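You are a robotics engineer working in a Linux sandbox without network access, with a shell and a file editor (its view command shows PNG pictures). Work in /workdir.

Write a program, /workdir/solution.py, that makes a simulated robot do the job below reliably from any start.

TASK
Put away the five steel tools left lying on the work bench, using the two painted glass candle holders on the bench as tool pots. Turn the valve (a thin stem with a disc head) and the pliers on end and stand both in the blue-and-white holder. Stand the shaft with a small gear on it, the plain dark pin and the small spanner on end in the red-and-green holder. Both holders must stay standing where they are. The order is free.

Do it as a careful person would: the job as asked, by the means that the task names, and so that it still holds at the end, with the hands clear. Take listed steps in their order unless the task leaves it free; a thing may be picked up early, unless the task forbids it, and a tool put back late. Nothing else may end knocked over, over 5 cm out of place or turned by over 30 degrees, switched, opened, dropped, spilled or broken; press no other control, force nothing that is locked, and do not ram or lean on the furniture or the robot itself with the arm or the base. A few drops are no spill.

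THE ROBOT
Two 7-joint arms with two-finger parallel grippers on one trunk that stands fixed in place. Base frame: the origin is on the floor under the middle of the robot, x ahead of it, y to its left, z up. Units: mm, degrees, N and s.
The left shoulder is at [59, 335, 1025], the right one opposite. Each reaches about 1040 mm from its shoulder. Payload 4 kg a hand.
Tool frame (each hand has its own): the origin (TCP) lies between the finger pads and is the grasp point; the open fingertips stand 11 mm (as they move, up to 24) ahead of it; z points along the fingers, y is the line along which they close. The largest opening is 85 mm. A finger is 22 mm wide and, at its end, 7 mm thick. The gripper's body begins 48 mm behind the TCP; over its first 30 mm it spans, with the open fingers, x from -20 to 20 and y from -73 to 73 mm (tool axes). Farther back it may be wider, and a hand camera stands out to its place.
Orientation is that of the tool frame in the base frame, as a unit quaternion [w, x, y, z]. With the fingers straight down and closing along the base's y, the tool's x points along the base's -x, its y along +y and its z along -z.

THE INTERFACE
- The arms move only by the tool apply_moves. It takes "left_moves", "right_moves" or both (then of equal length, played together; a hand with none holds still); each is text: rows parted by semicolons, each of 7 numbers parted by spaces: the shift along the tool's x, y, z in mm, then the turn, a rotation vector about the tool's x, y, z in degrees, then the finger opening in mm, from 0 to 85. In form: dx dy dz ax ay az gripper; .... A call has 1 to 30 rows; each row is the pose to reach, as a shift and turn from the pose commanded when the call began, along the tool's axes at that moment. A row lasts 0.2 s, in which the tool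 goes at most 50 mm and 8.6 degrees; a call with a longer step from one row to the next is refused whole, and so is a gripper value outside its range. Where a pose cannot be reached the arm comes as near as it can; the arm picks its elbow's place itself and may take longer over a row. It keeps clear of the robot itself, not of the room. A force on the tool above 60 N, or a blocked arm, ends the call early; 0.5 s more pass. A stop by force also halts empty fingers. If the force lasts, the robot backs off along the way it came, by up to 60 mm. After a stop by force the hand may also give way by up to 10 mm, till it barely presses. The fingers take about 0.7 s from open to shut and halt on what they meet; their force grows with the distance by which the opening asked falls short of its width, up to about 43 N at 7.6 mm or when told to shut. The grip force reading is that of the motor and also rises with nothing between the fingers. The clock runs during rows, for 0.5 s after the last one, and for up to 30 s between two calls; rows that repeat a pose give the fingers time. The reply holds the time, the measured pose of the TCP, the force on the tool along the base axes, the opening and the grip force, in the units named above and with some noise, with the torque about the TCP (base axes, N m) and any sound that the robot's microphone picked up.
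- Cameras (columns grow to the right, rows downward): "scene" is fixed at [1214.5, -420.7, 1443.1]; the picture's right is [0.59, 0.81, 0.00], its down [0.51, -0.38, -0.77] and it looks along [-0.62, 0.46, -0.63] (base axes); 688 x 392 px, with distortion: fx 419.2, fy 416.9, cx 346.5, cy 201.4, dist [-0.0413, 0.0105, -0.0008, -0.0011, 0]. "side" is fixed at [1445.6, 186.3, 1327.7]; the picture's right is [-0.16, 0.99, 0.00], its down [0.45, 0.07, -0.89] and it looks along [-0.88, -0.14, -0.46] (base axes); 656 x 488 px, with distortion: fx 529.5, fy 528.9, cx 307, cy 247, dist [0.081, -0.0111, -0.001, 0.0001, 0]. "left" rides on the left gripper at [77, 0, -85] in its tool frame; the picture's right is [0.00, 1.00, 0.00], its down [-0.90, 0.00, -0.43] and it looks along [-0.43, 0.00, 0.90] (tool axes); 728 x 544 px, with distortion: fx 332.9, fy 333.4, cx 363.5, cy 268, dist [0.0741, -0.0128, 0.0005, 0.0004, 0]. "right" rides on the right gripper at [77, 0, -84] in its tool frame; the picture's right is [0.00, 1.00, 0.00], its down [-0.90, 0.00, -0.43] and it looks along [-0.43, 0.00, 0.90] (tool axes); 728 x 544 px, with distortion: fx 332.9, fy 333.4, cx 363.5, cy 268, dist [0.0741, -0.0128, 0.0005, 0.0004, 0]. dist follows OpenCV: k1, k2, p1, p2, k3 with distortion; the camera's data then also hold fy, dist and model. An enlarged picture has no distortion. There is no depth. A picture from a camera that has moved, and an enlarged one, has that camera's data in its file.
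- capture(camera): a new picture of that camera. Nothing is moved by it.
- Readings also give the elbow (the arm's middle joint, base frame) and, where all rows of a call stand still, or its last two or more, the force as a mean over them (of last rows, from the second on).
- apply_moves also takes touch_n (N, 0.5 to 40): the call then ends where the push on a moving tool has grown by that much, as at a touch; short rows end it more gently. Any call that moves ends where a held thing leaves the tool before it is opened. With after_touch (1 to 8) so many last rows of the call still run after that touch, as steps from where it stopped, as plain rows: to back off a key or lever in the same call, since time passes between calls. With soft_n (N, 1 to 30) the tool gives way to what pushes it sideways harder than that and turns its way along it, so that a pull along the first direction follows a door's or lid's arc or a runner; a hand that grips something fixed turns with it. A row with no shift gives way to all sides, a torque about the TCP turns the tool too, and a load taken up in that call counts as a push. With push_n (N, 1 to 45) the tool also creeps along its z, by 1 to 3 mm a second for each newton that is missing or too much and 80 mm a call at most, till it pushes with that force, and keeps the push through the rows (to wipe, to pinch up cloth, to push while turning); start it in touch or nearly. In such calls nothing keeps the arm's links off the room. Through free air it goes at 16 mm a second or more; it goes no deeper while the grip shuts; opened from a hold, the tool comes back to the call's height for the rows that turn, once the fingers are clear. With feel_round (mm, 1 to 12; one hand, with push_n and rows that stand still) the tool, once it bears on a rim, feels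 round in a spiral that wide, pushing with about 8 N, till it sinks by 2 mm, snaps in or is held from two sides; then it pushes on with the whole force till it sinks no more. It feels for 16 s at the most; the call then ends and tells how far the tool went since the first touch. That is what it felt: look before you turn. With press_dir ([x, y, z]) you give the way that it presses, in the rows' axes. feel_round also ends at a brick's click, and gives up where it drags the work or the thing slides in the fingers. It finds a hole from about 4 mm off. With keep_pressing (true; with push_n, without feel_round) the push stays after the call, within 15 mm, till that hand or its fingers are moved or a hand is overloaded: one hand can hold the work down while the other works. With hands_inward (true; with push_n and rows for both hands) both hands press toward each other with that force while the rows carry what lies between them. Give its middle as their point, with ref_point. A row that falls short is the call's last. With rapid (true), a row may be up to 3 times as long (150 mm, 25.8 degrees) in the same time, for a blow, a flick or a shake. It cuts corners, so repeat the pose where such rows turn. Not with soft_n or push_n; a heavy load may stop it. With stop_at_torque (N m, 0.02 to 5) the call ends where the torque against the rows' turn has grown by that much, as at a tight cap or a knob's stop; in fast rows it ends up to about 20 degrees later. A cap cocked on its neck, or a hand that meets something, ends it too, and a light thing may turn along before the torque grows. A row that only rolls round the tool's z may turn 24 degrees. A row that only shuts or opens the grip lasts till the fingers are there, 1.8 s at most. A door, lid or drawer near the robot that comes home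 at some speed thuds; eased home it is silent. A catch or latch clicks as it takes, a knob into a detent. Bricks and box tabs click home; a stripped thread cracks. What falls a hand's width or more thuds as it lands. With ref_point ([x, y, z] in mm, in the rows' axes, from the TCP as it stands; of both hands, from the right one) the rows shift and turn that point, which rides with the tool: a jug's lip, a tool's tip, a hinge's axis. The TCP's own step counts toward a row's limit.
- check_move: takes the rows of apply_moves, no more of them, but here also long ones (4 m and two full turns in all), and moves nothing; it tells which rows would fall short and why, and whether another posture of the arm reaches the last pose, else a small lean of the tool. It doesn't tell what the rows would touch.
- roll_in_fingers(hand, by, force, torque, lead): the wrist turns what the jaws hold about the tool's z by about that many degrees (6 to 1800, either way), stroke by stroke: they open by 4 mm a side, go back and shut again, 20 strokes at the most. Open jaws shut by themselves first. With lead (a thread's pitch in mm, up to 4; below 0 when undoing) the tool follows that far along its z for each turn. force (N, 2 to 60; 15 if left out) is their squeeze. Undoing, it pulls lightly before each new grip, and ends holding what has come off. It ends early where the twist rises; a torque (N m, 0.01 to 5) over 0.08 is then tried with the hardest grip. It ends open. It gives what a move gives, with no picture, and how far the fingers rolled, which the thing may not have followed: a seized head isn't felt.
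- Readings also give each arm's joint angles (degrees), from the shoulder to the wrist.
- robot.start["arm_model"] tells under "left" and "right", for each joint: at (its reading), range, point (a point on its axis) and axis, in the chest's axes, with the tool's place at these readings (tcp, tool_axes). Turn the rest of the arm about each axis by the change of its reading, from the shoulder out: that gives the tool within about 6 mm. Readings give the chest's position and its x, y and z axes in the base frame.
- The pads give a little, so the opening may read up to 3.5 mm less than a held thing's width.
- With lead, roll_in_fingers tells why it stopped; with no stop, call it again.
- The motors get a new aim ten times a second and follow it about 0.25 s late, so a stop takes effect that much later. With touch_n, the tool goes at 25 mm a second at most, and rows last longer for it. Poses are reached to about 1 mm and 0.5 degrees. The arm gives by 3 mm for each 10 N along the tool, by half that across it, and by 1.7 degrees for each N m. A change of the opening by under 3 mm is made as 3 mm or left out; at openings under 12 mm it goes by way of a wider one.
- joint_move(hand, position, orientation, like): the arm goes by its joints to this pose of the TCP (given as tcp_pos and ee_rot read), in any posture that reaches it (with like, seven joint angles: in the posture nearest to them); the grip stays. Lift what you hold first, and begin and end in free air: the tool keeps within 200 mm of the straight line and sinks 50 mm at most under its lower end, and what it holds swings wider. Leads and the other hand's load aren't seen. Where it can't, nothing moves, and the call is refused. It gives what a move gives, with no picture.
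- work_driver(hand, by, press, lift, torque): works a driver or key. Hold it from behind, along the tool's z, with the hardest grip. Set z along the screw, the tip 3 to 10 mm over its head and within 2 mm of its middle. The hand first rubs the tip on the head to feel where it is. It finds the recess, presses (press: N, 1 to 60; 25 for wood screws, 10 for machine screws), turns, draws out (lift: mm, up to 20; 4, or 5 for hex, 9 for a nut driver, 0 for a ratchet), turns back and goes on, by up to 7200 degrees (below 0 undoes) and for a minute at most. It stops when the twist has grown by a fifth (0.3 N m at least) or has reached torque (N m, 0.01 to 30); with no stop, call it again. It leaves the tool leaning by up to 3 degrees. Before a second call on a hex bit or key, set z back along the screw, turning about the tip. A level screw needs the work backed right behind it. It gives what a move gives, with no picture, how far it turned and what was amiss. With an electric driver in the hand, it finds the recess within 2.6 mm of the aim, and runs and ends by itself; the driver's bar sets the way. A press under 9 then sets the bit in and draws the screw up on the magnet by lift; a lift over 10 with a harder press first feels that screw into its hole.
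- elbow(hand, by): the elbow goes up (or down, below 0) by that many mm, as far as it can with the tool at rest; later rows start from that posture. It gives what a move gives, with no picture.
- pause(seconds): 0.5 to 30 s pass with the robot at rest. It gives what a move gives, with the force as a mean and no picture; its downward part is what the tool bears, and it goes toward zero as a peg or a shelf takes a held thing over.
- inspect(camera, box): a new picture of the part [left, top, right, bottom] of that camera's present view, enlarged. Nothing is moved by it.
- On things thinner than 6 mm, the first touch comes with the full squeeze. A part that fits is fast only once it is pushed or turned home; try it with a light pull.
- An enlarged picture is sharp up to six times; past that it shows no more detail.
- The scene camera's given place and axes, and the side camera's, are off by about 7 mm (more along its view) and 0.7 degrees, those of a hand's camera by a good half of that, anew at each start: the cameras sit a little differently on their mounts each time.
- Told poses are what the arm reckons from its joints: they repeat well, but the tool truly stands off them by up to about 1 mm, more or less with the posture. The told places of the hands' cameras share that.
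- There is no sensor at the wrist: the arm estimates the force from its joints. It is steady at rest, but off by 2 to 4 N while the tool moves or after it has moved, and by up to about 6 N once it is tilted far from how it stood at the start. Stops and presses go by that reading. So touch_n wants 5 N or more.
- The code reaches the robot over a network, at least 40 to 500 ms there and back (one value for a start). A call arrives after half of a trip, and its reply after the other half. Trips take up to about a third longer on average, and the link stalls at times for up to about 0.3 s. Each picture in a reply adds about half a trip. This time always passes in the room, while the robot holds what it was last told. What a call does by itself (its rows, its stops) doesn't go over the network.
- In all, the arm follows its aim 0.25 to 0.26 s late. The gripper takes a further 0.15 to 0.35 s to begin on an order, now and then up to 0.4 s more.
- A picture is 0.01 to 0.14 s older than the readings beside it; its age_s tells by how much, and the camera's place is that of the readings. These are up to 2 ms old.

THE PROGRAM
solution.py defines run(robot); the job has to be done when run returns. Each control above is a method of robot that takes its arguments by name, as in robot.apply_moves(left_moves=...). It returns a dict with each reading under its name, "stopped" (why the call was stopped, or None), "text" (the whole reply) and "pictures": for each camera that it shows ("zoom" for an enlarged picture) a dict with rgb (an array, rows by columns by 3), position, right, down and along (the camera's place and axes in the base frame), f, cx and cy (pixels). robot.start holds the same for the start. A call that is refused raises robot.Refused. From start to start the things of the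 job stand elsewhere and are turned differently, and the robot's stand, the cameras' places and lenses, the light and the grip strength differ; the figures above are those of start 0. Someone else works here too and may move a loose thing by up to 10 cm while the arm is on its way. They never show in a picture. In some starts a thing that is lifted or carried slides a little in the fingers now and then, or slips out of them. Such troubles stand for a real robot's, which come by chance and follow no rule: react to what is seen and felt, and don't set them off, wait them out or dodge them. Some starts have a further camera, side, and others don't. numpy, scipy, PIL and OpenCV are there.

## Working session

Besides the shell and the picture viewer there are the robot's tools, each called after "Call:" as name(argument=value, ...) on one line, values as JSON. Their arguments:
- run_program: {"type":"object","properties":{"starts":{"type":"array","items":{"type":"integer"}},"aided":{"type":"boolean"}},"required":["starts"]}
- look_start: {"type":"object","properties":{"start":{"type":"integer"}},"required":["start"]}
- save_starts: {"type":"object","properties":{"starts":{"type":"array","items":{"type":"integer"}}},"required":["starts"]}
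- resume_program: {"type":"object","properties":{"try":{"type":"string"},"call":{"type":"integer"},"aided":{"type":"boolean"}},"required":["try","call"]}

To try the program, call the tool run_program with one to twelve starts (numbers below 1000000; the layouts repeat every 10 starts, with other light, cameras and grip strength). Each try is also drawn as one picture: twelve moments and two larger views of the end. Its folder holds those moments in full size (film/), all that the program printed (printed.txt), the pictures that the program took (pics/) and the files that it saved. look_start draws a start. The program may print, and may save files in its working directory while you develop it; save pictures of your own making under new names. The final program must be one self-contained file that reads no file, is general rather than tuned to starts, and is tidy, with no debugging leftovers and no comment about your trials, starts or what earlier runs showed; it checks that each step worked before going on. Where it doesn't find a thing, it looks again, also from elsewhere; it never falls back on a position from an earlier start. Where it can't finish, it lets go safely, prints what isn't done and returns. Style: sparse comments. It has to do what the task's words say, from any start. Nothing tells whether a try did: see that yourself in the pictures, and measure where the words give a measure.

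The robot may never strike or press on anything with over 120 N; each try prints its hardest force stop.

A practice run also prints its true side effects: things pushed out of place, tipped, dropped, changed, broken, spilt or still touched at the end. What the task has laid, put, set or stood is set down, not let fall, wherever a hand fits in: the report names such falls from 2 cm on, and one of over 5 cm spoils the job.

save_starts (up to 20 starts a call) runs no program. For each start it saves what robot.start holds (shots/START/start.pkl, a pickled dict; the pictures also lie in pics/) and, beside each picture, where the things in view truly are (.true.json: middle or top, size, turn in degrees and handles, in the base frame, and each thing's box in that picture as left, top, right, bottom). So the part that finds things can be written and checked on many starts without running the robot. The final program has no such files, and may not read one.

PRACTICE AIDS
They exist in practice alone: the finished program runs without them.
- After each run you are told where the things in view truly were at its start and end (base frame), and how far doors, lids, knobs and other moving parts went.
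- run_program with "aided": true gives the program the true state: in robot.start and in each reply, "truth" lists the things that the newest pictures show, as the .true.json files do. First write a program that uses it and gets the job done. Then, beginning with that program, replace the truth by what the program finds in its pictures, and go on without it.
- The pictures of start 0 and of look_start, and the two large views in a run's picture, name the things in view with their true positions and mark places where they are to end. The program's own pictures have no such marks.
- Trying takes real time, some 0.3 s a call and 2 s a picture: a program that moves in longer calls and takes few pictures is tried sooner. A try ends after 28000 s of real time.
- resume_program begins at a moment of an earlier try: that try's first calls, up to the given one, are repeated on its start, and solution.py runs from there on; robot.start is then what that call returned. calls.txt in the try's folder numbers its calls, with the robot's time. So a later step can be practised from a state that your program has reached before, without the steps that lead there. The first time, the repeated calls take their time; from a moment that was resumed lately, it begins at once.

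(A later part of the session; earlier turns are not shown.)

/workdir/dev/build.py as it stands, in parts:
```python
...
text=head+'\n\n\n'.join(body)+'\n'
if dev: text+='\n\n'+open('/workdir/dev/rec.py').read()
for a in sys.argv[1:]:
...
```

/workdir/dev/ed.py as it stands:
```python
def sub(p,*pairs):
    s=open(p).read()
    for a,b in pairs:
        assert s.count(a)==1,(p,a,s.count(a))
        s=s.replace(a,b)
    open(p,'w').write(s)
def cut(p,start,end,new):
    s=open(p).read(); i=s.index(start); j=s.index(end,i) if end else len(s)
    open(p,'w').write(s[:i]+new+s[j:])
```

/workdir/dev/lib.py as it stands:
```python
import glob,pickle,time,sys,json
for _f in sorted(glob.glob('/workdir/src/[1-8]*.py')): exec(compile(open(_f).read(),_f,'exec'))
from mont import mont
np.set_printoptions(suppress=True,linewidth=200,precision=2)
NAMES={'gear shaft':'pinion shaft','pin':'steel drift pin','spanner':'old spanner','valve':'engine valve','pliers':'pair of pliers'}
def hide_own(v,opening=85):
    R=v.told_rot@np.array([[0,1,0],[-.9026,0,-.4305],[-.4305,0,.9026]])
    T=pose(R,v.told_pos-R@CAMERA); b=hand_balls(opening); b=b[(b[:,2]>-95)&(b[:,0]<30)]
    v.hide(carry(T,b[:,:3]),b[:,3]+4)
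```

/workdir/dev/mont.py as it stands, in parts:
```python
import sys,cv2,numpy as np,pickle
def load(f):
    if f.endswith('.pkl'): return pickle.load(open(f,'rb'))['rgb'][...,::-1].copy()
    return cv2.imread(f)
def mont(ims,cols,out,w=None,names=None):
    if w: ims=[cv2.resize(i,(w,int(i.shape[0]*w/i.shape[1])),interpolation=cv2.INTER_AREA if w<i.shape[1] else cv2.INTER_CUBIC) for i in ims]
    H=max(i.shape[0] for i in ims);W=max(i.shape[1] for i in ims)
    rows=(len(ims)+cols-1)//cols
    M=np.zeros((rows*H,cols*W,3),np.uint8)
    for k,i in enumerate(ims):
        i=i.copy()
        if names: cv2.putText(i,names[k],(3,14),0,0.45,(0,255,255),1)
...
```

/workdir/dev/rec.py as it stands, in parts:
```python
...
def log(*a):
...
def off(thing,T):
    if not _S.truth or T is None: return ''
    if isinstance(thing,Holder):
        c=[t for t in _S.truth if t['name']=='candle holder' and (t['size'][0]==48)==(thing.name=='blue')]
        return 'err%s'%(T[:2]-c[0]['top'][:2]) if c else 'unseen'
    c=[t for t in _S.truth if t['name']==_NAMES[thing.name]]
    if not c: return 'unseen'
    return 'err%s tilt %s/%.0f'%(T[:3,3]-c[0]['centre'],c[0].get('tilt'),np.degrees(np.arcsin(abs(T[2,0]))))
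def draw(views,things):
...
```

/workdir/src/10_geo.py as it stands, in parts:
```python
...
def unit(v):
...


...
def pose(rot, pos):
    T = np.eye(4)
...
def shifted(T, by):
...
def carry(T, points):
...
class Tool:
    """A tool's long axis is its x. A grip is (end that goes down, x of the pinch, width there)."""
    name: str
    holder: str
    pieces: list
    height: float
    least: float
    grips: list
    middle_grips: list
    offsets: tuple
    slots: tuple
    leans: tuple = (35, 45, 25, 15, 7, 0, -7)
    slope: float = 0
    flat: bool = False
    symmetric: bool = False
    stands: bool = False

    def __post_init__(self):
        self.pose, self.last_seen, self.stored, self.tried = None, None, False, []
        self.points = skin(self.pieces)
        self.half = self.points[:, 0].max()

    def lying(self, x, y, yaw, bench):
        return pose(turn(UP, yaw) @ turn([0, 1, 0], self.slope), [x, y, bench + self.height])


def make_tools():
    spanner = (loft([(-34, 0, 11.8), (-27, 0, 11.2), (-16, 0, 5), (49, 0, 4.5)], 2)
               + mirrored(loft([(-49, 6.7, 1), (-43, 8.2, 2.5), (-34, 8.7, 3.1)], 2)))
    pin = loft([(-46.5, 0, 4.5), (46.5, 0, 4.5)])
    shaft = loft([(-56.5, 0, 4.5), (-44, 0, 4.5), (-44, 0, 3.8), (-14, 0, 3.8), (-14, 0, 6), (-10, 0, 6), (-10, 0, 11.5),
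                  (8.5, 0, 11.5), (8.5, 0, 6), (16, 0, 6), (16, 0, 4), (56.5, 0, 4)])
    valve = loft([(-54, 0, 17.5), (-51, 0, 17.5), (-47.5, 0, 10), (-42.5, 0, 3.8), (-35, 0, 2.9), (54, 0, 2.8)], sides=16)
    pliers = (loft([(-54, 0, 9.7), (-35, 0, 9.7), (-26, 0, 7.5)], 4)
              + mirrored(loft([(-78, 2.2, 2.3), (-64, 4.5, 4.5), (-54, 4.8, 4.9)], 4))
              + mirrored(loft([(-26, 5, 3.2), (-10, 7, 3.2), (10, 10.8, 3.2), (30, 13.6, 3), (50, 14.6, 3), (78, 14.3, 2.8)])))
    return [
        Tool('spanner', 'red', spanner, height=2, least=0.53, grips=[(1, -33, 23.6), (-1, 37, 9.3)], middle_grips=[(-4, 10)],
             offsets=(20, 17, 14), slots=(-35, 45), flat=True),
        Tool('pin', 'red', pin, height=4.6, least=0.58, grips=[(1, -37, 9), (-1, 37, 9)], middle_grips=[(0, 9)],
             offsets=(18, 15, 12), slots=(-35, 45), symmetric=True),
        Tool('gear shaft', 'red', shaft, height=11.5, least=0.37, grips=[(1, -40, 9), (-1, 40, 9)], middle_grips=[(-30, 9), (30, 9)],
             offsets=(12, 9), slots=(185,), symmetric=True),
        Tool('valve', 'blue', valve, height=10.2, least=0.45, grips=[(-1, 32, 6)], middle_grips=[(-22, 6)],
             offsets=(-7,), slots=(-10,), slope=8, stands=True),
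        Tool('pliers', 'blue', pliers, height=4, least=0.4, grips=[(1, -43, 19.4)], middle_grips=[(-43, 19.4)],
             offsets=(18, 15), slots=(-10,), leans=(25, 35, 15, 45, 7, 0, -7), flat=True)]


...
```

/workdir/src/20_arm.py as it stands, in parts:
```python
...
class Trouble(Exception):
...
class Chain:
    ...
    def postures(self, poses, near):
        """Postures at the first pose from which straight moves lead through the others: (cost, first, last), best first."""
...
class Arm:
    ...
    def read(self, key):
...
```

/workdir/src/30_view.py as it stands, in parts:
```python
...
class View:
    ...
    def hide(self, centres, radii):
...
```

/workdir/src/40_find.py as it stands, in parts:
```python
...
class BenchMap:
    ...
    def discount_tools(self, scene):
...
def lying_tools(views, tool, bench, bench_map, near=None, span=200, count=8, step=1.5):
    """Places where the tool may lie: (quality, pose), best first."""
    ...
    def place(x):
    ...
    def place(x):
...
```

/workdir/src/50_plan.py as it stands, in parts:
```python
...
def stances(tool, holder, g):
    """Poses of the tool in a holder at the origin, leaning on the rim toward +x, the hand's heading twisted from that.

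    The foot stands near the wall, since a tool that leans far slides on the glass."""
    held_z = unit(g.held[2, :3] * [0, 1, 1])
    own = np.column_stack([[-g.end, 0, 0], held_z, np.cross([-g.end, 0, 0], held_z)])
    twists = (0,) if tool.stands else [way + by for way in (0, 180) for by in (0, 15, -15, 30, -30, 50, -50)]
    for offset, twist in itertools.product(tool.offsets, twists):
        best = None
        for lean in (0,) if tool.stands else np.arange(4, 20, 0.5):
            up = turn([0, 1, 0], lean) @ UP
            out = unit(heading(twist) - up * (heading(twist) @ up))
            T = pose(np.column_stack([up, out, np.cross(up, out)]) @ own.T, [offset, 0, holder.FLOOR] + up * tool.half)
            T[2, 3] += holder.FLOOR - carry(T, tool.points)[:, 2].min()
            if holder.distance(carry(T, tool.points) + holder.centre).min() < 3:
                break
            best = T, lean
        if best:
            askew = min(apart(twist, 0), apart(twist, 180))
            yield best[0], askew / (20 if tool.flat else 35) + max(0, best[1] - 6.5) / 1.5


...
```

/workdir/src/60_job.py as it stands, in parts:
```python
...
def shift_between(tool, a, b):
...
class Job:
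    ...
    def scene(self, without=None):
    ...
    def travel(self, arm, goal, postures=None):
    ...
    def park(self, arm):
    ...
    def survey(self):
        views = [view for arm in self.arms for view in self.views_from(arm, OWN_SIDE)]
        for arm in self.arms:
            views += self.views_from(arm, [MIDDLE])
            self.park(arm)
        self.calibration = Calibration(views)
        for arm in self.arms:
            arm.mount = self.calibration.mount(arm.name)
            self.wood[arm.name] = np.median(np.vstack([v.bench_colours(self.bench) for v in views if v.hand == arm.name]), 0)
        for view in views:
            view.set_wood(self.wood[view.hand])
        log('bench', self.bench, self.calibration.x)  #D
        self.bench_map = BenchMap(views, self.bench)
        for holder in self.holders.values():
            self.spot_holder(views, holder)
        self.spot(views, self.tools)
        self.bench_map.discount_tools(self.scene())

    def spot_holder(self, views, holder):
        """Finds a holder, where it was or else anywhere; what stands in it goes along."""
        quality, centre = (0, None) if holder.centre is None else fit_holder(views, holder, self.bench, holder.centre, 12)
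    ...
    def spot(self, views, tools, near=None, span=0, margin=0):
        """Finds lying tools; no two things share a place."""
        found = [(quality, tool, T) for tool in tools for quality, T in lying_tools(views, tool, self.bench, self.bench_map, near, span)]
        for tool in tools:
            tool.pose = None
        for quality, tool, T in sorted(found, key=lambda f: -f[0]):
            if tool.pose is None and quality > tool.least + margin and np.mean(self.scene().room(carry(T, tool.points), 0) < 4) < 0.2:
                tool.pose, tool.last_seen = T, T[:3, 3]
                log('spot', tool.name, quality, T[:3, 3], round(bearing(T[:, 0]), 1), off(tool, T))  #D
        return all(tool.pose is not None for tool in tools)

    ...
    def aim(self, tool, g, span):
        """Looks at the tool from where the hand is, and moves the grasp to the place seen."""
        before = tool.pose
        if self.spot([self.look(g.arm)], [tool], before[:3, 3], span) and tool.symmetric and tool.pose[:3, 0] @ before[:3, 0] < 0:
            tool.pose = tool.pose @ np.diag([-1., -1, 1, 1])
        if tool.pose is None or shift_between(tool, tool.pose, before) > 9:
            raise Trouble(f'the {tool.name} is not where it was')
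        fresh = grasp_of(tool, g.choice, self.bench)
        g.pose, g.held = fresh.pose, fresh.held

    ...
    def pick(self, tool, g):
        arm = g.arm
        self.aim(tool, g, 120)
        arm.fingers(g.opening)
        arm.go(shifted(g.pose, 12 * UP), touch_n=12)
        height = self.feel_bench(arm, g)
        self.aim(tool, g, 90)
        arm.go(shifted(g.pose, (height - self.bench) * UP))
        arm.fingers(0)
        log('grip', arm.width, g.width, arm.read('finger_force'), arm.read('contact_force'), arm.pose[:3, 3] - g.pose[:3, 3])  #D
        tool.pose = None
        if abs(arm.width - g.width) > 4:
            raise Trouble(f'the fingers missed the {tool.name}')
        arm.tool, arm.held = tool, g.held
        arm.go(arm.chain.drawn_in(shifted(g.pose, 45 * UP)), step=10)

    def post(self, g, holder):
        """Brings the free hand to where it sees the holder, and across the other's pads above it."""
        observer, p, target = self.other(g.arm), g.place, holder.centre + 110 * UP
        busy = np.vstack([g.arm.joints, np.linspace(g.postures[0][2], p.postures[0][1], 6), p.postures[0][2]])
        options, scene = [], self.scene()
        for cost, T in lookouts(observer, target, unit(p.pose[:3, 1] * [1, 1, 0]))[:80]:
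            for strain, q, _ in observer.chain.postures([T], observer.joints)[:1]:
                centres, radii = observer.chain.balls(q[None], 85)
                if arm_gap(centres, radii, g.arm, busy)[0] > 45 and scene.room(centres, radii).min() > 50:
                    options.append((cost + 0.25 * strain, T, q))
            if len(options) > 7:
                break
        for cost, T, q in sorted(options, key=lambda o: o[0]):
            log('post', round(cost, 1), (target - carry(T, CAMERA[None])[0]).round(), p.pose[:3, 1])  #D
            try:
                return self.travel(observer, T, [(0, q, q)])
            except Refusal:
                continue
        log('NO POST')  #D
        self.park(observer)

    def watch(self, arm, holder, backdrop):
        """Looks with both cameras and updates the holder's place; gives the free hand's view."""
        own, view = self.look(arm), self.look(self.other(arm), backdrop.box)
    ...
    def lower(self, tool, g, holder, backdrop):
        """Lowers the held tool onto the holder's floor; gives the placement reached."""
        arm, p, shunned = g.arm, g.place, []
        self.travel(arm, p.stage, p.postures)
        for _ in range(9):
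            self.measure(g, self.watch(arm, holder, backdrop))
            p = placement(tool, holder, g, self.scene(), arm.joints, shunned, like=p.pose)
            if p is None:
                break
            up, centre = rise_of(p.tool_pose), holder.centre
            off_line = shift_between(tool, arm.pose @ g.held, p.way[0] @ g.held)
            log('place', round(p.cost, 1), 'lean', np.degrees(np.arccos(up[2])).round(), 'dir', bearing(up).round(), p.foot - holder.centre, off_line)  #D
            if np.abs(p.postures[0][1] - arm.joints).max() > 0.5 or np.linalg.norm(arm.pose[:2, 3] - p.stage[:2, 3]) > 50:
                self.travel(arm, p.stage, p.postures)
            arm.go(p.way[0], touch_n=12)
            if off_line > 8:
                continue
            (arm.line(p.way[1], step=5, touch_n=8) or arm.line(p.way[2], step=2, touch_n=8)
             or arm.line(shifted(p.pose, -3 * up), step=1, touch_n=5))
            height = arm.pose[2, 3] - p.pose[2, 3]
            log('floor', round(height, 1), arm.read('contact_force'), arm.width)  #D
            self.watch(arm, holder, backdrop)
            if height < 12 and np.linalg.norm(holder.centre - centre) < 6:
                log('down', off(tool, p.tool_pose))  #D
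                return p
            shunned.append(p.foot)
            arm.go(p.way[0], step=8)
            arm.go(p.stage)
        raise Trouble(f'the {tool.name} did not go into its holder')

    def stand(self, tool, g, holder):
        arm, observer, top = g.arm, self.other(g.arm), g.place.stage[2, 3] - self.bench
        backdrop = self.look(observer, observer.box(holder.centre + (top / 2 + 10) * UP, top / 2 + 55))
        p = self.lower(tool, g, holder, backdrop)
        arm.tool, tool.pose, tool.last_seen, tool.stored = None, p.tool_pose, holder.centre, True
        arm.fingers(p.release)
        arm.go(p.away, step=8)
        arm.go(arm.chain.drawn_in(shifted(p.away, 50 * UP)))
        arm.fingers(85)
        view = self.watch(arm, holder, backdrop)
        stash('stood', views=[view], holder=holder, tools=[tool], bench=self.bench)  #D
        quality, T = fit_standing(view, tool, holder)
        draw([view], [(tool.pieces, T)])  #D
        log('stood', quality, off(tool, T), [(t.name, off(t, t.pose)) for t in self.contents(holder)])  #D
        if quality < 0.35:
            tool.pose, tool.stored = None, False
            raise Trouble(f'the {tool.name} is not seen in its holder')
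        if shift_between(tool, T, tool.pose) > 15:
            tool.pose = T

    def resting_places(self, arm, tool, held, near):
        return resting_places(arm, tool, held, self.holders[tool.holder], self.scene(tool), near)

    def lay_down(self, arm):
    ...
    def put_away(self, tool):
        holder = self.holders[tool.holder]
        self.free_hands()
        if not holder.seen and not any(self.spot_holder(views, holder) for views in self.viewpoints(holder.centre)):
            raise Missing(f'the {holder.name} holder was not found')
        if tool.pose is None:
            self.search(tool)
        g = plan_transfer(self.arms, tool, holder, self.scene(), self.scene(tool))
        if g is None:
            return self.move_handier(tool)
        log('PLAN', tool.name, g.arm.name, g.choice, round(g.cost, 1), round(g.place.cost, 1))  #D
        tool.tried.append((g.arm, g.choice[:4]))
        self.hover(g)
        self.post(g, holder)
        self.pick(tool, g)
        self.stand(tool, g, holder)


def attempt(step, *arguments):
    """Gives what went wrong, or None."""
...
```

View /workdir/start0/pics/000_scene.png

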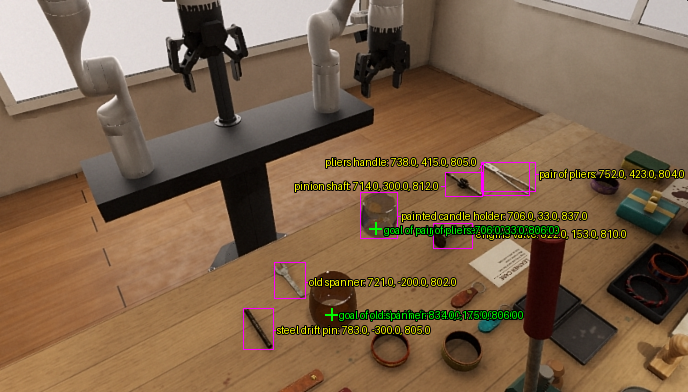

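```bash
cd /workdir && python3 dev/sm.py 010; ls runs/010_start0 | head -50; python3 dev/sim.py 0 2 7 8
```

```text
010_start0 {18 38| holder lost 0} {18 38| holder lost 0} 
  18 spanner r q.93(1>1) q.93(1>1) f-0.2 S.97 8 
  54 pin right q.95(2>1) q.99(1>2) f0.7 S.97 8/8 
  90 shaft lef q.98(1>1) q.98(2>0) f-0.1 S.93 8/8/9 
  126 valve lef q.97(1>1) q.98(0>1) f1.5 S.98  
  160 pliers le q.86(4>10) q.93(10>3) q.94(4>4) f-1.1 S.96 36 | 202 371| END real 394 cpu 36
010_start1 {18 50| holder lost 0} {18 50| holder lost 0} 
  18 spanner r q.93(0>0) q.87(1>1) f0.4 S.96 8 
  54 pin right q.97(1>1) q.98(1>2) f0.3 S.99 8/11 
  91 shaft lef [102 the gear shaft is not where it was] 
  104 shaft lef q.0(3>1) q.97(2>2) f-0.7 S.98 8/11/8 
  138 valve lef q.97(1>3) q.97(3>3) f-2.5 S.0  
  172 pliers le q.96(5>4) q.84(4>4) f-0.3 S.93 24 | 211 400| END real 442 cpu 37
010_start2 {18 41| holder lost 0} {18 41| holder lost 0} 
  18 spanner r q.95(1>1) q.94(1>1) f-0.5 S.98 9 
  53 pin right q.0(1>2) q.99(1>1) f0.2 S.74 9/8 
  93 shaft rig {101 223| NO POST} q.0(2>2) q.0(1>1) f2.5 S.0 42/39/7 [134 the gear shaft is not seen in its holder] [178 the gear shaft was not found] 
  178 valve lef q.98(0>2) q.99(1>2) f-1.1 S.0  
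  214 pliers le q.89(4>4) q.87(3>3) f-0.2 S.92 36 
  256 shaft lef [262 the gear shaft is not where it was] 
  265 shaft lef [269 the gear shaft is not where it was] 
  272 RELAY [275 the gear shaft is not where it was] 
  278 shaft lef [282 the gear shaft is not where it was] 
  283 shaft lef [290 the fingers did not come down on the bench] | 298 637| END real 623 cpu 76
010_start5 {18 39| holder lost 0} {18 39| holder lost 0} 
  18 spanner r q.93(1>1) q.96(1>1) f0.5 S.93 8 
  56 pin right q.96(1>2) q.0(2>3) f1.9 S.99 8/9 
  93 shaft lef q.97(2>0) q.97(0>1) f-0.7 S.93 8/9/9 
  129 valve lef q.96(1>1) q.97(1>1) f-0.0 S.99  
  162 pliers le q.97(3>3) q.86(3>3) f0.0 S.96 36 | 202 386| END real 420 cpu 36
010_start6 {18 39| holder lost 0} {18 39| holder lost 0} 
  18 spanner r q.89(0>1) q.94(1>1) f0.6 S.95 8 
  55 pin right q.97(1>1) q.0(1>1) f0.3 S.99 8/9 
  92 shaft lef q.98(2>0) q.97(1>1) f-0.3 S.93 8/9/10 
  128 valve lef q.98(1>1) q.98(1>1) f-0.3 S.0  
  164 pliers le q.95(4>3) q.87(3>3) f-0.9 S.93 36 | 203 400| END real 415 cpu 35
010_start8 {18 39| holder lost 0} {18 39| holder lost 0} 
  18 spanner r q.93(2>6) q.9(6>6) f-2.4 S.94 6 
  54 pin right q.96(0>2) q.97(2>2) f0.9 S.0 6/8 
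  91 shaft rig {98 204| NO POST} q.0(2>2) q.0(2>2) f1.6 S.0 6/8/42 [128 the gear shaft is not seen in its holder] 
  160 RELAY [164 the gear shaft is not where it was] [204 the gear shaft was not found] 
  204 valve lef q.98(2>1) q.98(2>1) f0.7 S.0  
  238 pliers le q.89(4>3) q.85(2>2) f-0.6 S.91 37 
  288 shaft rig [296 the gear shaft is not where it was] 
  313 RELAY [316 the gear shaft is not where it was] [359 the gear shaft was not found] | 360 783| END real 756 cpu 111
calls.pkl
calls.txt
d039.jpg
d042.jpg
d054.jpg
d075.jpg
d078.jpg
d090.jpg
d111.jpg
d114.jpg
d126.jpg
d145.jpg
d148.jpg
d160.jpg
d178.jpg
d181.jpg
d184.jpg
d196.jpg
film
film.png
held039.pkl
held042.pkl
held075.pkl
held078.pkl
held111.pkl
held114.pkl
held145.pkl
held148.pkl
held178.pkl
held181.pkl
held184.pkl
log.txt
pics
printed.txt
solution.py
stood054.pkl
stood090.pkl
stood126.pkl
stood160.pkl
stood196.pkl
layout 0
   spanne r (1, -33, 23.6, 35, 1, 0, 0) c 0.0 0.9 lean 7 dir 45 az 45 pitch 41 room 4.2 dq 94.0 0.2s
   pin r (1, -37, 9, 35, 1, 0, 0) c 0.0 0.9 lean 7 dir -35 az -35 pitch 41 room 4.6 dq 157.0 0.2s
   gear s l (1, -40, 9, 35, 1, 0, 0) c 0.0 1.1 lean 6 dir -175 az -9 pitch 29 room 12.0 dq 176.0 0.3s
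   valve l (-1, 32, 6, 35, 1, 14, 0) c 4.3 0.8 lean nan dir 0 az -5 pitch 27 room 8.0 dq 121.0 0.2s
   pliers l (1, -43, 19.4, 25, 1, 0, 0) c 0.0 0.7 lean 4 dir -5 az -5 pitch 29 room 12.0 dq 90.0 0.1s
layout 2
   spanne r (1, -33, 23.6, 35, 1, 0, 0) c 0.0 1.2 lean 7 dir -35 az -35 pitch 41 room 4.2 dq 159.0 0.4s
   pin r (1, -37, 9, 35, 1, 0, 0) c 0.0 0.8 lean 7 dir 45 az 45 pitch 41 room 4.6 dq 125.0 0.2s
   gear s r (1, -40, 9, 35, 1, 0, 0) c 0.0 0.9 lean 6 dir -175 az 5 pitch 29 room 12.0 dq 97.0 0.5s
   valve l (-1, 32, 6, 35, 1, 0, 0) c 0.0 0.7 lean nan dir 0 az -5 pitch 27 room 8.0 dq 115.0 0.1s
   pliers l (1, -43, 19.4, 25, 1, 0, 0) c 0.0 0.7 lean 5 dir -15 az -15 pitch 29 room 12.0 dq 116.0 0.2s
layout 7
   spanne r (1, -33, 23.6, 35, 1, 0, 0) c 0.0 1.2 lean 7 dir -35 az -35 pitch 41 room 4.2 dq 158.0 0.3s
   pin r (1, -37, 9, 35, 1, 0, 0) c 0.0 0.7 lean 7 dir 45 az 45 pitch 41 room 4.6 dq 117.0 0.2s
   gear s r (1, -40, 9, 35, 1, 0, 0) c 0.0 0.7 lean 6 dir -175 az 5 pitch 29 room 12.0 dq 92.0 0.5s
   valve l (-1, 32, 6, 35, 1, 0, 0) c 0.0 0.6 lean nan dir 0 az -5 pitch 27 room 8.0 dq 110.0 0.1s
   pliers l (1, -43, 19.4, 25, 1, 0, 0) c 0.0 0.8 lean 5 dir -15 az -15 pitch 29 room 12.0 dq 139.0 0.2s
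layout 8
   spanne r (1, -33, 23.6, 35, 1, 0, 0) c 0.0 1.0 lean 7 dir 45 az 45 pitch 41 room 4.2 dq 113.0 0.2s
   pin r (1, -37, 9, 35, 1, 0, 0) c 0.0 0.9 lean 7 dir -35 az -35 pitch 41 room 4.6 dq 153.0 0.2s
   gear s r (1, -40, 9, 35, 1, 0, 0) c 0.3 0.6 lean 6 dir -175 az 5 pitch 29 room 12.0 dq 102.0 0.5s
   valve l (-1, 32, 6, 35, 1, 0, 0) c 0.5 0.7 lean nan dir 0 az -5 pitch 27 room 8.0 dq 115.0 0.1s
   pliers l (1, -43, 19.4, 25, 1, 0, 0) c 0.0 0.7 lean 5 dir -15 az -15 pitch 29 room 12.0 dq 104.0 0.1s/workdir/dev/sim.py:31: RuntimeWarning: invalid value encountered in arccos
  print('  ',t.name[:6],g.arm.name[0],g.choice,'c %.1f %.1f'%(g.cost,p.cost),'lean %.0f dir %.0f'%(np.degrees(np.arccos(up[2])),bearing(up)),'az %.0f pitch %.0f'%(bearing(p.pose[:3,2]),-np.degrees(np.arcsin(p.pose[2,2]))),'room %.1f'%ot.hand_room(between([p.pose,p.away],5),p.release),'dq',np.degrees(np.abs(p.postures[0][1]-g.postures[0][2]).max()).round(),'%.1fs'%(time.time()-t0))
```

```bash
cd /workdir && grep -E "spot|TROUBLE|PLAN|RELAY" runs/010_start2/log.txt | cut -c1-170; echo; grep -E "spot|TROUBLE|PLAN|RELAY" runs/010_start8/log.txt | cut -c1-170; cat dev/replay.py | head -40; cat dev/lib.py
```

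```text
18 41| spot pin 0.9 [ 683.2 -351.3  801.5] -0.2 err[ 0.2 -1.3 -3.5] tilt 90/0
18 41| spot spanner 0.79 [ 620.7 -250.9  798.9] -0.0 err[-0.3 -0.9 -3.1] tilt 90/0
18 41| spot pliers 0.76 [653.5 370.1 800.9] 0.1 err[ 1.5 -2.9 -3.1] tilt 89/0
18 41| spot valve 0.62 [722.3 102.2 807.1] 91.7 err[ 0.3 -1.8 -2.9] tilt 82/8
18 41| spot gear shaft 0.6 [613.5 250.  808.4] -0.1 err[-0.5 -0.  -3.6] tilt 90/0
18 41| PLAN spanner right (1, -33, 23.6, 35, 1, 0, 0) 0.0 1.2
24 74| spot spanner 0.88 [ 620.8 -252.   798.9] -0.1 err[-0.2 -2.  -3.1] tilt 90/0
29 86| spot spanner 0.78 [ 618.7 -252.2  801.2] -0.2 err[-2.3 -2.2 -0.8] tilt 90/0
53 122| PLAN pin right (1, -37, 9, 35, 1, 0, 0) 0.0 0.9
58 135| spot pin 0.85 [ 681.  -351.8  803.8] -0.1 err[-2.  -1.8 -1.2] tilt 90/0
63 148| spot pin 0.8 [ 681.4 -352.   803.8] -0.1 err[-1.6 -2.  -1.2] tilt 90/0
93 194| PLAN gear shaft right (1, -40, 9, 35, 1, 0, 0) 0.0 1.2
102 223| spot gear shaft 0.77 [611.9 248.3 810.7] 0.0 err[-2.1 -1.7 -1.3] tilt 90/0
107 236| spot gear shaft 0.65 [612.  247.8 810.7] 0.3 err[-2.  -2.2 -1.3] tilt 90/0
134 282| TROUBLE the gear shaft is not seen in its holder
178 401| TROUBLE the gear shaft was not found
178 401| PLAN valve left (-1, 32, 6, 35, 1, 0, 0) 0.0 0.7
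185 420| spot valve 0.76 [721.5 103.9 809.4] 91.8 err[-0.5 -0.1 -0.6] tilt 82/8
190 432| spot valve 0.59 [721.5 104.9 809.4] 91.7 err[-0.5  0.9 -0.6] tilt 82/8
214 469| PLAN pliers left (1, -43, 19.4, 25, 1, 0, 0) 0.0 0.7
219 480| spot pliers 0.87 [651.6 369.5 803.2] 0.4 err[-0.4 -3.5 -0.8] tilt 89/0
224 492| spot pliers 0.67 [651.4 369.9 803.2] 0.7 err[-0.6 -3.1 -0.8] tilt 89/0
256 548| spot gear shaft 0.59 [907.9 573.  810.7] 73.3 err[195.9 841.  -51.3] tilt 7/0
256 548| PLAN gear shaft left (1, -40, 9, 45, 1, -14, 0) 9.2 1.5
262 565| TROUBLE the gear shaft is not where it was
265 567| spot gear shaft 0.53 [766.7 299.4 810.7] 63.2 err[ 54.7 567.4 -51.3] tilt 7/0
265 567| PLAN gear shaft left (1, -40, 9, 35, 1, 0, 0) 0.0 1.1
269 576| TROUBLE the gear shaft is not where it was
272 577| spot gear shaft 0.58 [911.9 629.7 810.7] -100.7 err[199.9 897.7 -51.3] tilt 7/0
272 577| RELAY gear shaft left (-1, 30, 9, 56, 1, -14, -6)
275 584| TROUBLE the gear shaft is not where it was
278 587| spot gear shaft 0.51 [979.   31.  810.7] -12.7 err[267.  299.  -51.3] tilt 7/0
278 587| PLAN gear shaft left (1, -40, 9, 45, 1, 0, 0) 5.1 1.4
282 598| spot gear shaft 0.46 [993.   50.2 810.7] -3.0 err[281.  318.2 -51.3] tilt 7/0
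282 598| TROUBLE the gear shaft is not where it was
283 600| PLAN gear shaft left (1, -40, 9, 45, 1, 0, 0) 5.7 1.4
286 605| spot gear shaft 0.46 [1000.5   50.1  810.7] -3.1 err[288.5 318.1 -51.3] tilt 7/0
290 616| TROUBLE the fingers did not come down on the bench

18 39| spot pliers 0.75 [701.1 369.  805.6] 0.1 err[-0.9 -4.   1.6] tilt 89/0
18 39| spot pin 0.74 [ 732.7 -349.3  806.2] -0.0 err[-0.3  0.7  1.2] tilt 90/0
18 39| spot spanner 0.68 [ 671.1 -250.1  803.6] 0.1 err[ 0.1 -0.1  1.6] tilt 90/0
18 39| spot valve 0.59 [770.7 103.  811.8] 91.8 err[-1.3 -1.   1.8] tilt 82/8
18 39| spot gear shaft 0.56 [662.  249.1 813.1] -0.1 err[-2.  -0.9  1.1] tilt 90/0
18 39| PLAN spanner right (1, -33, 23.6, 35, 1, 0, 0) 0.0 1.0
25 74| spot spanner 0.84 [ 669.5 -249.6  803.6] 0.2 err[-1.5  0.4  1.6] tilt 90/0
30 85| spot spanner 0.77 [ 670.7 -249.3  801.9] 0.0 err[-0.3  0.7 -0.1] tilt 90/0
54 116| PLAN pin right (1, -37, 9, 35, 1, 0, 0) 0.0 0.6
61 139| spot pin 0.8 [ 732.4 -349.5  804.5] 0.1 err[-0.6  0.5 -0.5] tilt 90/0
66 150| spot pin 0.75 [ 733.9 -349.5  804.5] -0.3 err[ 0.9  0.5 -0.5] tilt 90/0
91 185| PLAN gear shaft right (1, -40, 9, 35, 1, 0, 0) 0.2 0.6
99 204| spot gear shaft 0.75 [662.1 250.9 811.4] 0.0 err[-1.9  0.9 -0.6] tilt 90/0
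104 216| spot gear shaft 0.55 [661.6 250.9 811.4] -0.3 err[-2.4  0.9 -0.6] tilt 90/0
128 251| TROUBLE the gear shaft is not seen in its holder
160 333| spot gear shaft 0.37 [1027.5  590.6  811.4] 36.6 err[240.5 836.6 -38.6] tilt 42/0
160 333| RELAY gear shaft left (1, -30, 9, 56, 1, -7, 0)
164 344| TROUBLE the gear shaft is not where it was
204 450| TROUBLE the gear shaft was not found
204 450| PLAN valve left (-1, 32, 6, 35, 1, 0, 0) 0.5 0.7
209 465| spot valve 0.75 [771.4 101.7 810.1] 91.7 err[-0.6 -2.3  0.1] tilt 82/8
214 476| spot valve 0.57 [771.4 101.6 810.1] 91.6 err[-0.6 -2.4  0.1] tilt 82/8
238 509| PLAN pliers left (1, -43, 19.4, 25, 1, 0, 0) 0.0 0.7
242 518| spot pliers 0.86 [702.4 368.6 803.9] 0.4 err[ 0.4 -4.4 -0.1] tilt 89/0
247 529| spot pliers 0.66 [702.5 368.6 803.9] 0.7 err[ 0.5 -4.4 -0.1] tilt 89/0
288 601| spot gear shaft 0.44 [ 979.5 -423.7  811.4] -40.3 err[ 192.5 -177.7  -38.6] tilt 42/0
288 601| PLAN gear shaft right (1, -40, 9, 45, 1, 14, 0) 4.6 0.7
296 626| TROUBLE the gear shaft is not where it was
313 662| spot gear shaft 0.38 [753.7  24.5 811.4] 23.7 err[-33.3 270.5 -38.6] tilt 42/0
313 662| RELAY gear shaft left (1, 30, 9, 15, 1, -14, 0)
316 671| TROUBLE the gear shaft is not where it was
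359 778| TROUBLE the gear shaft was not found
"""replay(run_dir, upto): runs that try's own solution.py on its recorded replies; gives its globals and the Job."""
import pickle,sys,os,gc
class Stop(BaseException): pass
class Fake:
    class Refused(Exception): pass
    def __init__(s,d,upto):
        s.start,s.calls=pickle.load(open(d+'/calls.pkl','rb')); s.i=0; s.upto=upto
    def __getattr__(s,name):
        def call(**k):
            if s.i>=min(s.upto,len(s.calls)): raise Stop
            n,kk,r=s.calls[s.i]; s.i+=1
            if n!=name: print('DIVERGED at',s.i,n,name); raise Stop
            if isinstance(r,str): raise s.Refused(r)
            return r
        return call
def replay(d,upto,src=None):
    G={}; exec(compile(open(src or d+'/solution.py').read(),'solution.py','exec'),G)
    os.makedirs('/tmp/rp',exist_ok=True); G['_S'].out='/tmp/rp'
    frames={}
    try: G['_run'](G['_Rec'](Fake(d,upto)))
    except Stop:
        tb=sys.exc_info()[2]
        while tb: frames[tb.tb_frame.f_code.co_name]=dict(tb.tb_frame.f_locals); tb=tb.tb_next
    return G,frames
import glob,pickle,time,sys,json
for _f in sorted(glob.glob('/workdir/src/[1-8]*.py')): exec(compile(open(_f).read(),_f,'exec'))
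from mont import mont
np.set_printoptions(suppress=True,linewidth=200,precision=2)
NAMES={'gear shaft':'pinion shaft','pin':'steel drift pin','spanner':'old spanner','valve':'engine valve','pliers':'pair of pliers'}
def hide_own(v,opening=85):
    R=v.told_rot@np.array([[0,1,0],[-.9026,0,-.4305],[-.4305,0,.9026]])
    T=pose(R,v.told_pos-R@CAMERA); b=hand_balls(opening); b=b[(b[:,2]>-95)&(b[:,0]<30)]
    v.hide(carry(T,b[:,:3]),b[:,3]+4)
```

```bash
cd /workdir && cat > /tmp/e.py <<'EOF'
exec(open('dev/ed.py').read())
sub('src/10_geo.py',
 ("    stands: bool = False\n","    stands: bool = False\n    top_heavy: bool = False\n"),
 ("self.pose, self.last_seen, self.stored, self.tried = None, None, False, []","self.pose, self.last_seen, self.stored = None, None, False\n        self.tried, self.not_at = [], []"),
 ("offsets=(18, 15), slots=(-10,), leans=(25, 35, 15, 45, 7, 0, -7), flat=True)]","offsets=(23, 20, 16), slots=(-10,), leans=(25, 35, 15, 45, 7, 0, -7), flat=True, top_heavy=True)]"),
 ("    def lying(self, x, y, yaw, bench):",'''    def doubt(self, place):
        """How much better than usual a sighting has to be to count."""
        far = 0 if self.last_seen is None else np.interp(np.linalg.norm((place - self.last_seen)[:2]), (130, 350), (0, 0.15))
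        return far + 0.08 * sum(np.linalg.norm(place - p) < 30 for p in self.not_at)

    def lying(self, x, y, yaw, bench):'''))
sub('src/50_plan.py',
 ("    for offset, twist in itertools.product(tool.offsets, twists):","    gap, steady = (0.5, 2.5) if tool.top_heavy else (3, 6.5)\n    for offset, twist in itertools.product(tool.offsets, twists):"),
 ("np.arange(4, 20, 0.5)","np.arange(steady - 1, 20, 0.5)"),
 ("holder.centre).min() < 3:","holder.centre).min() < gap:"),
 ("max(0, best[1] - 6.5) / 1.5","max(0, best[1] - steady) / 1.5"))
sub('src/60_job.py',
 ("        found = [(quality, tool, T) for tool in tools for quality, T in lying_tools(views, tool, self.bench, self.bench_map, near, span)]",
  "        found = [(quality - tool.doubt(T[:3, 3]), tool, T) for tool in tools\n                 for quality, T in lying_tools(views, tool, self.bench, self.bench_map, near, span)]"),
 ("tool.pose, tool.last_seen = T, T[:3, 3]","tool.pose = T"),
 ("        self.bench_map.discount_tools(self.scene())\n","        self.bench_map.discount_tools(self.scene())\n        for tool in self.scene().tools:\n            tool.last_seen = tool.pose[:3, 3]\n"),
 ("""        if tool.pose is None or shift_between(tool, tool.pose, before) > 9:
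""","""        if tool.pose is None:
            tool.not_at.append(before[:3, 3])
        else:
            tool.last_seen = tool.pose[:3, 3]
        if tool.pose is None or shift_between(tool, tool.pose, before) > 9:
"""),
 ("arm.tool, arm.held = tool, g.held\n","arm.tool, arm.held, tool.not_at = tool, g.held, []\n"),
 ("shifted(p.pose, -3 * up), step=1","shifted(p.pose, -8 * up), step=1"),
 ('''    def post(self, g, holder):
        """Brings the free hand to where it sees the holder, and across the other's pads above it."""
''','''    def post(self, g, holder, start):
        """Brings the free hand to where it sees the holder, and across the other's pads above it; false if it cannot."""
'''),
 ("np.linspace(g.postures[0][2], p.postures[0][1], 6)","np.linspace(start, p.postures[0][1], 6)"),
 ("""                return self.travel(observer, T, [(0, q, q)])
            except Refusal:
                continue
        log('NO POST')  #D
        self.park(observer)
""","""                self.travel(observer, T, [(0, q, q)])
                return True
            except Refusal:
                continue
        log('NO POST')  #D
        self.park(observer)
        return False
"""),
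 ("""        self.post(g, holder)
        self.pick(tool, g)
""","""        posted = self.post(g, holder, g.postures[0][2])
        self.pick(tool, g)
        if not posted:
            stage = g.place.stage
            self.travel(g.arm, shifted(stage, -45 * unit(stage[:3, 2] * [1, 1, 0])), g.place.postures)
            self.post(g, holder, g.arm.joints)
"""),
 ("        p = self.lower(tool, g, holder, backdrop)\n","        backdrop.hide(carry(arm.pose @ arm.held, tool.points), 5)\n        p = self.lower(tool, g, holder, backdrop)\n"),
 ("""        if quality < 0.35:
            tool.pose, tool.stored = None, False
            raise Trouble(f'the {tool.name} is not seen in its holder')
        if shift_between(tool, T, tool.pose) > 15:
            tool.pose = T
""","""        if quality < 0.35:
            if not attempt(self.search, tool):
                tool.stored = False
                raise Trouble(f'the {tool.name} fell out of its holder')
            tool.pose = p.tool_pose
            print(f'The {tool.name} was set down in its holder but could not be made out there.')
        elif shift_between(tool, T, tool.pose) > 15:
            tool.pose = T
"""),
 ("np.degrees(np.arccos(up[2])).round()","np.degrees(np.arccos(min(1, up[2]))).round(1)"))
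sub('dev/rec.py',("np.arcsin(abs(T[2,0]))","np.arcsin(min(1,abs(T[2,0])))"))
sub('dev/sim.py',("'lean %.0f dir %.0f'%(np.degrees(np.arccos(up[2]))","'lean %.1f dir %.0f'%(np.degrees(np.arccos(min(1,up[2])))"))
EOF
python3 /tmp/e.py && python3 dev/sim.py 0 2 3 5 && python3 dev/build.py
```

```text
layout 0
   spanne r (1, -33, 23.6, 35, 1, 0, 0) c 0.0 0.9 lean 6.5 dir 45 az 45 pitch 41 room 4.2 dq 94.0 0.2s
   pin r (1, -37, 9, 35, 1, 0, 0) c 0.0 0.9 lean 6.5 dir -35 az -35 pitch 41 room 4.6 dq 157.0 0.2s
   gear s l (1, -40, 9, 35, 1, 0, 0) c 0.0 1.1 lean 6.5 dir -175 az -9 pitch 29 room 12.0 dq 176.0 0.3s
   valve l (-1, 32, 6, 35, 1, 14, 0) c 4.3 0.8 lean 0.0 dir 0 az -5 pitch 27 room 8.0 dq 121.0 0.2s
   pliers l (1, -43, 19.4, 25, 1, 0, 0) c 0.0 1.7 lean 2.5 dir -5 az -5 pitch 28 room 12.0 dq 85.0 0.4s
layout 2
   spanne r (1, -33, 23.6, 35, 1, 0, 0) c 0.0 1.2 lean 6.5 dir -35 az -35 pitch 41 room 4.2 dq 159.0 0.4s
   pin r (1, -37, 9, 35, 1, 0, 0) c 0.0 0.8 lean 6.5 dir 45 az 45 pitch 41 room 4.6 dq 125.0 0.2s
   gear s r (1, -40, 9, 35, 1, 0, 0) c 0.0 0.9 lean 6.0 dir -175 az 5 pitch 29 room 12.0 dq 97.0 0.5s
   valve l (-1, 32, 6, 35, 1, 0, 0) c 0.0 0.7 lean 0.0 dir 0 az -5 pitch 27 room 8.0 dq 115.0 0.1s
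   pliers l (1, -43, 19.4, 25, 1, 0, 0) c 0.0 1.7 lean 2.5 dir -15 az -15 pitch 27 room 12.0 dq 111.0 0.5s
layout 3
   spanne r (1, -33, 23.6, 35, 1, 0, 0) c 0.0 1.0 lean 6.5 dir 45 az 45 pitch 41 room 4.2 dq 113.0 0.3s
   pin r (1, -37, 9, 35, 1, 0, 0) c 0.0 0.9 lean 6.5 dir -35 az -35 pitch 41 room 4.6 dq 160.0 0.2s
   gear s l (1, -40, 9, 35, 1, 0, 0) c 0.0 0.7 lean 6.0 dir -175 az 5 pitch 29 room 12.0 dq 181.0 0.2s
   valve l (-1, 32, 6, 35, 1, 0, 0) c 0.7 0.8 lean 0.0 dir 0 az -5 pitch 27 room 8.0 dq 119.0 0.2s
   pliers l (1, -43, 19.4, 25, 1, 0, 0) c 0.0 1.7 lean 2.5 dir -15 az -15 pitch 27 room 12.0 dq 82.0 0.4s
layout 5
   spanne r (1, -33, 23.6, 35, 1, 0, 0) c 0.0 1.2 lean 6.5 dir 45 az 45 pitch 41 room 4.2 dq 145.0 0.2s
   pin r (1, -37, 9, 35, 1, 0, 0) c 0.0 0.9 lean 6.5 dir -35 az -35 pitch 41 room 4.6 dq 140.0 0.2s
   gear s l (1, -40, 9, 35, 1, 0, 0) c 0.0 0.7 lean 6.0 dir -175 az 5 pitch 29 room 12.0 dq 182.0 0.2s
   valve l (-1, 32, 6, 35, 1, 0, 0) c 0.6 0.7 lean 0.0 dir 0 az -5 pitch 27 room 8.0 dq 110.0 0.1s
   pliers l (1, -43, 19.4, 25, 1, 0, 0) c 0.0 1.7 lean 2.5 dir -15 az -15 pitch 27 room 12.0 dq 103.0 0.4s
1495 lines
```

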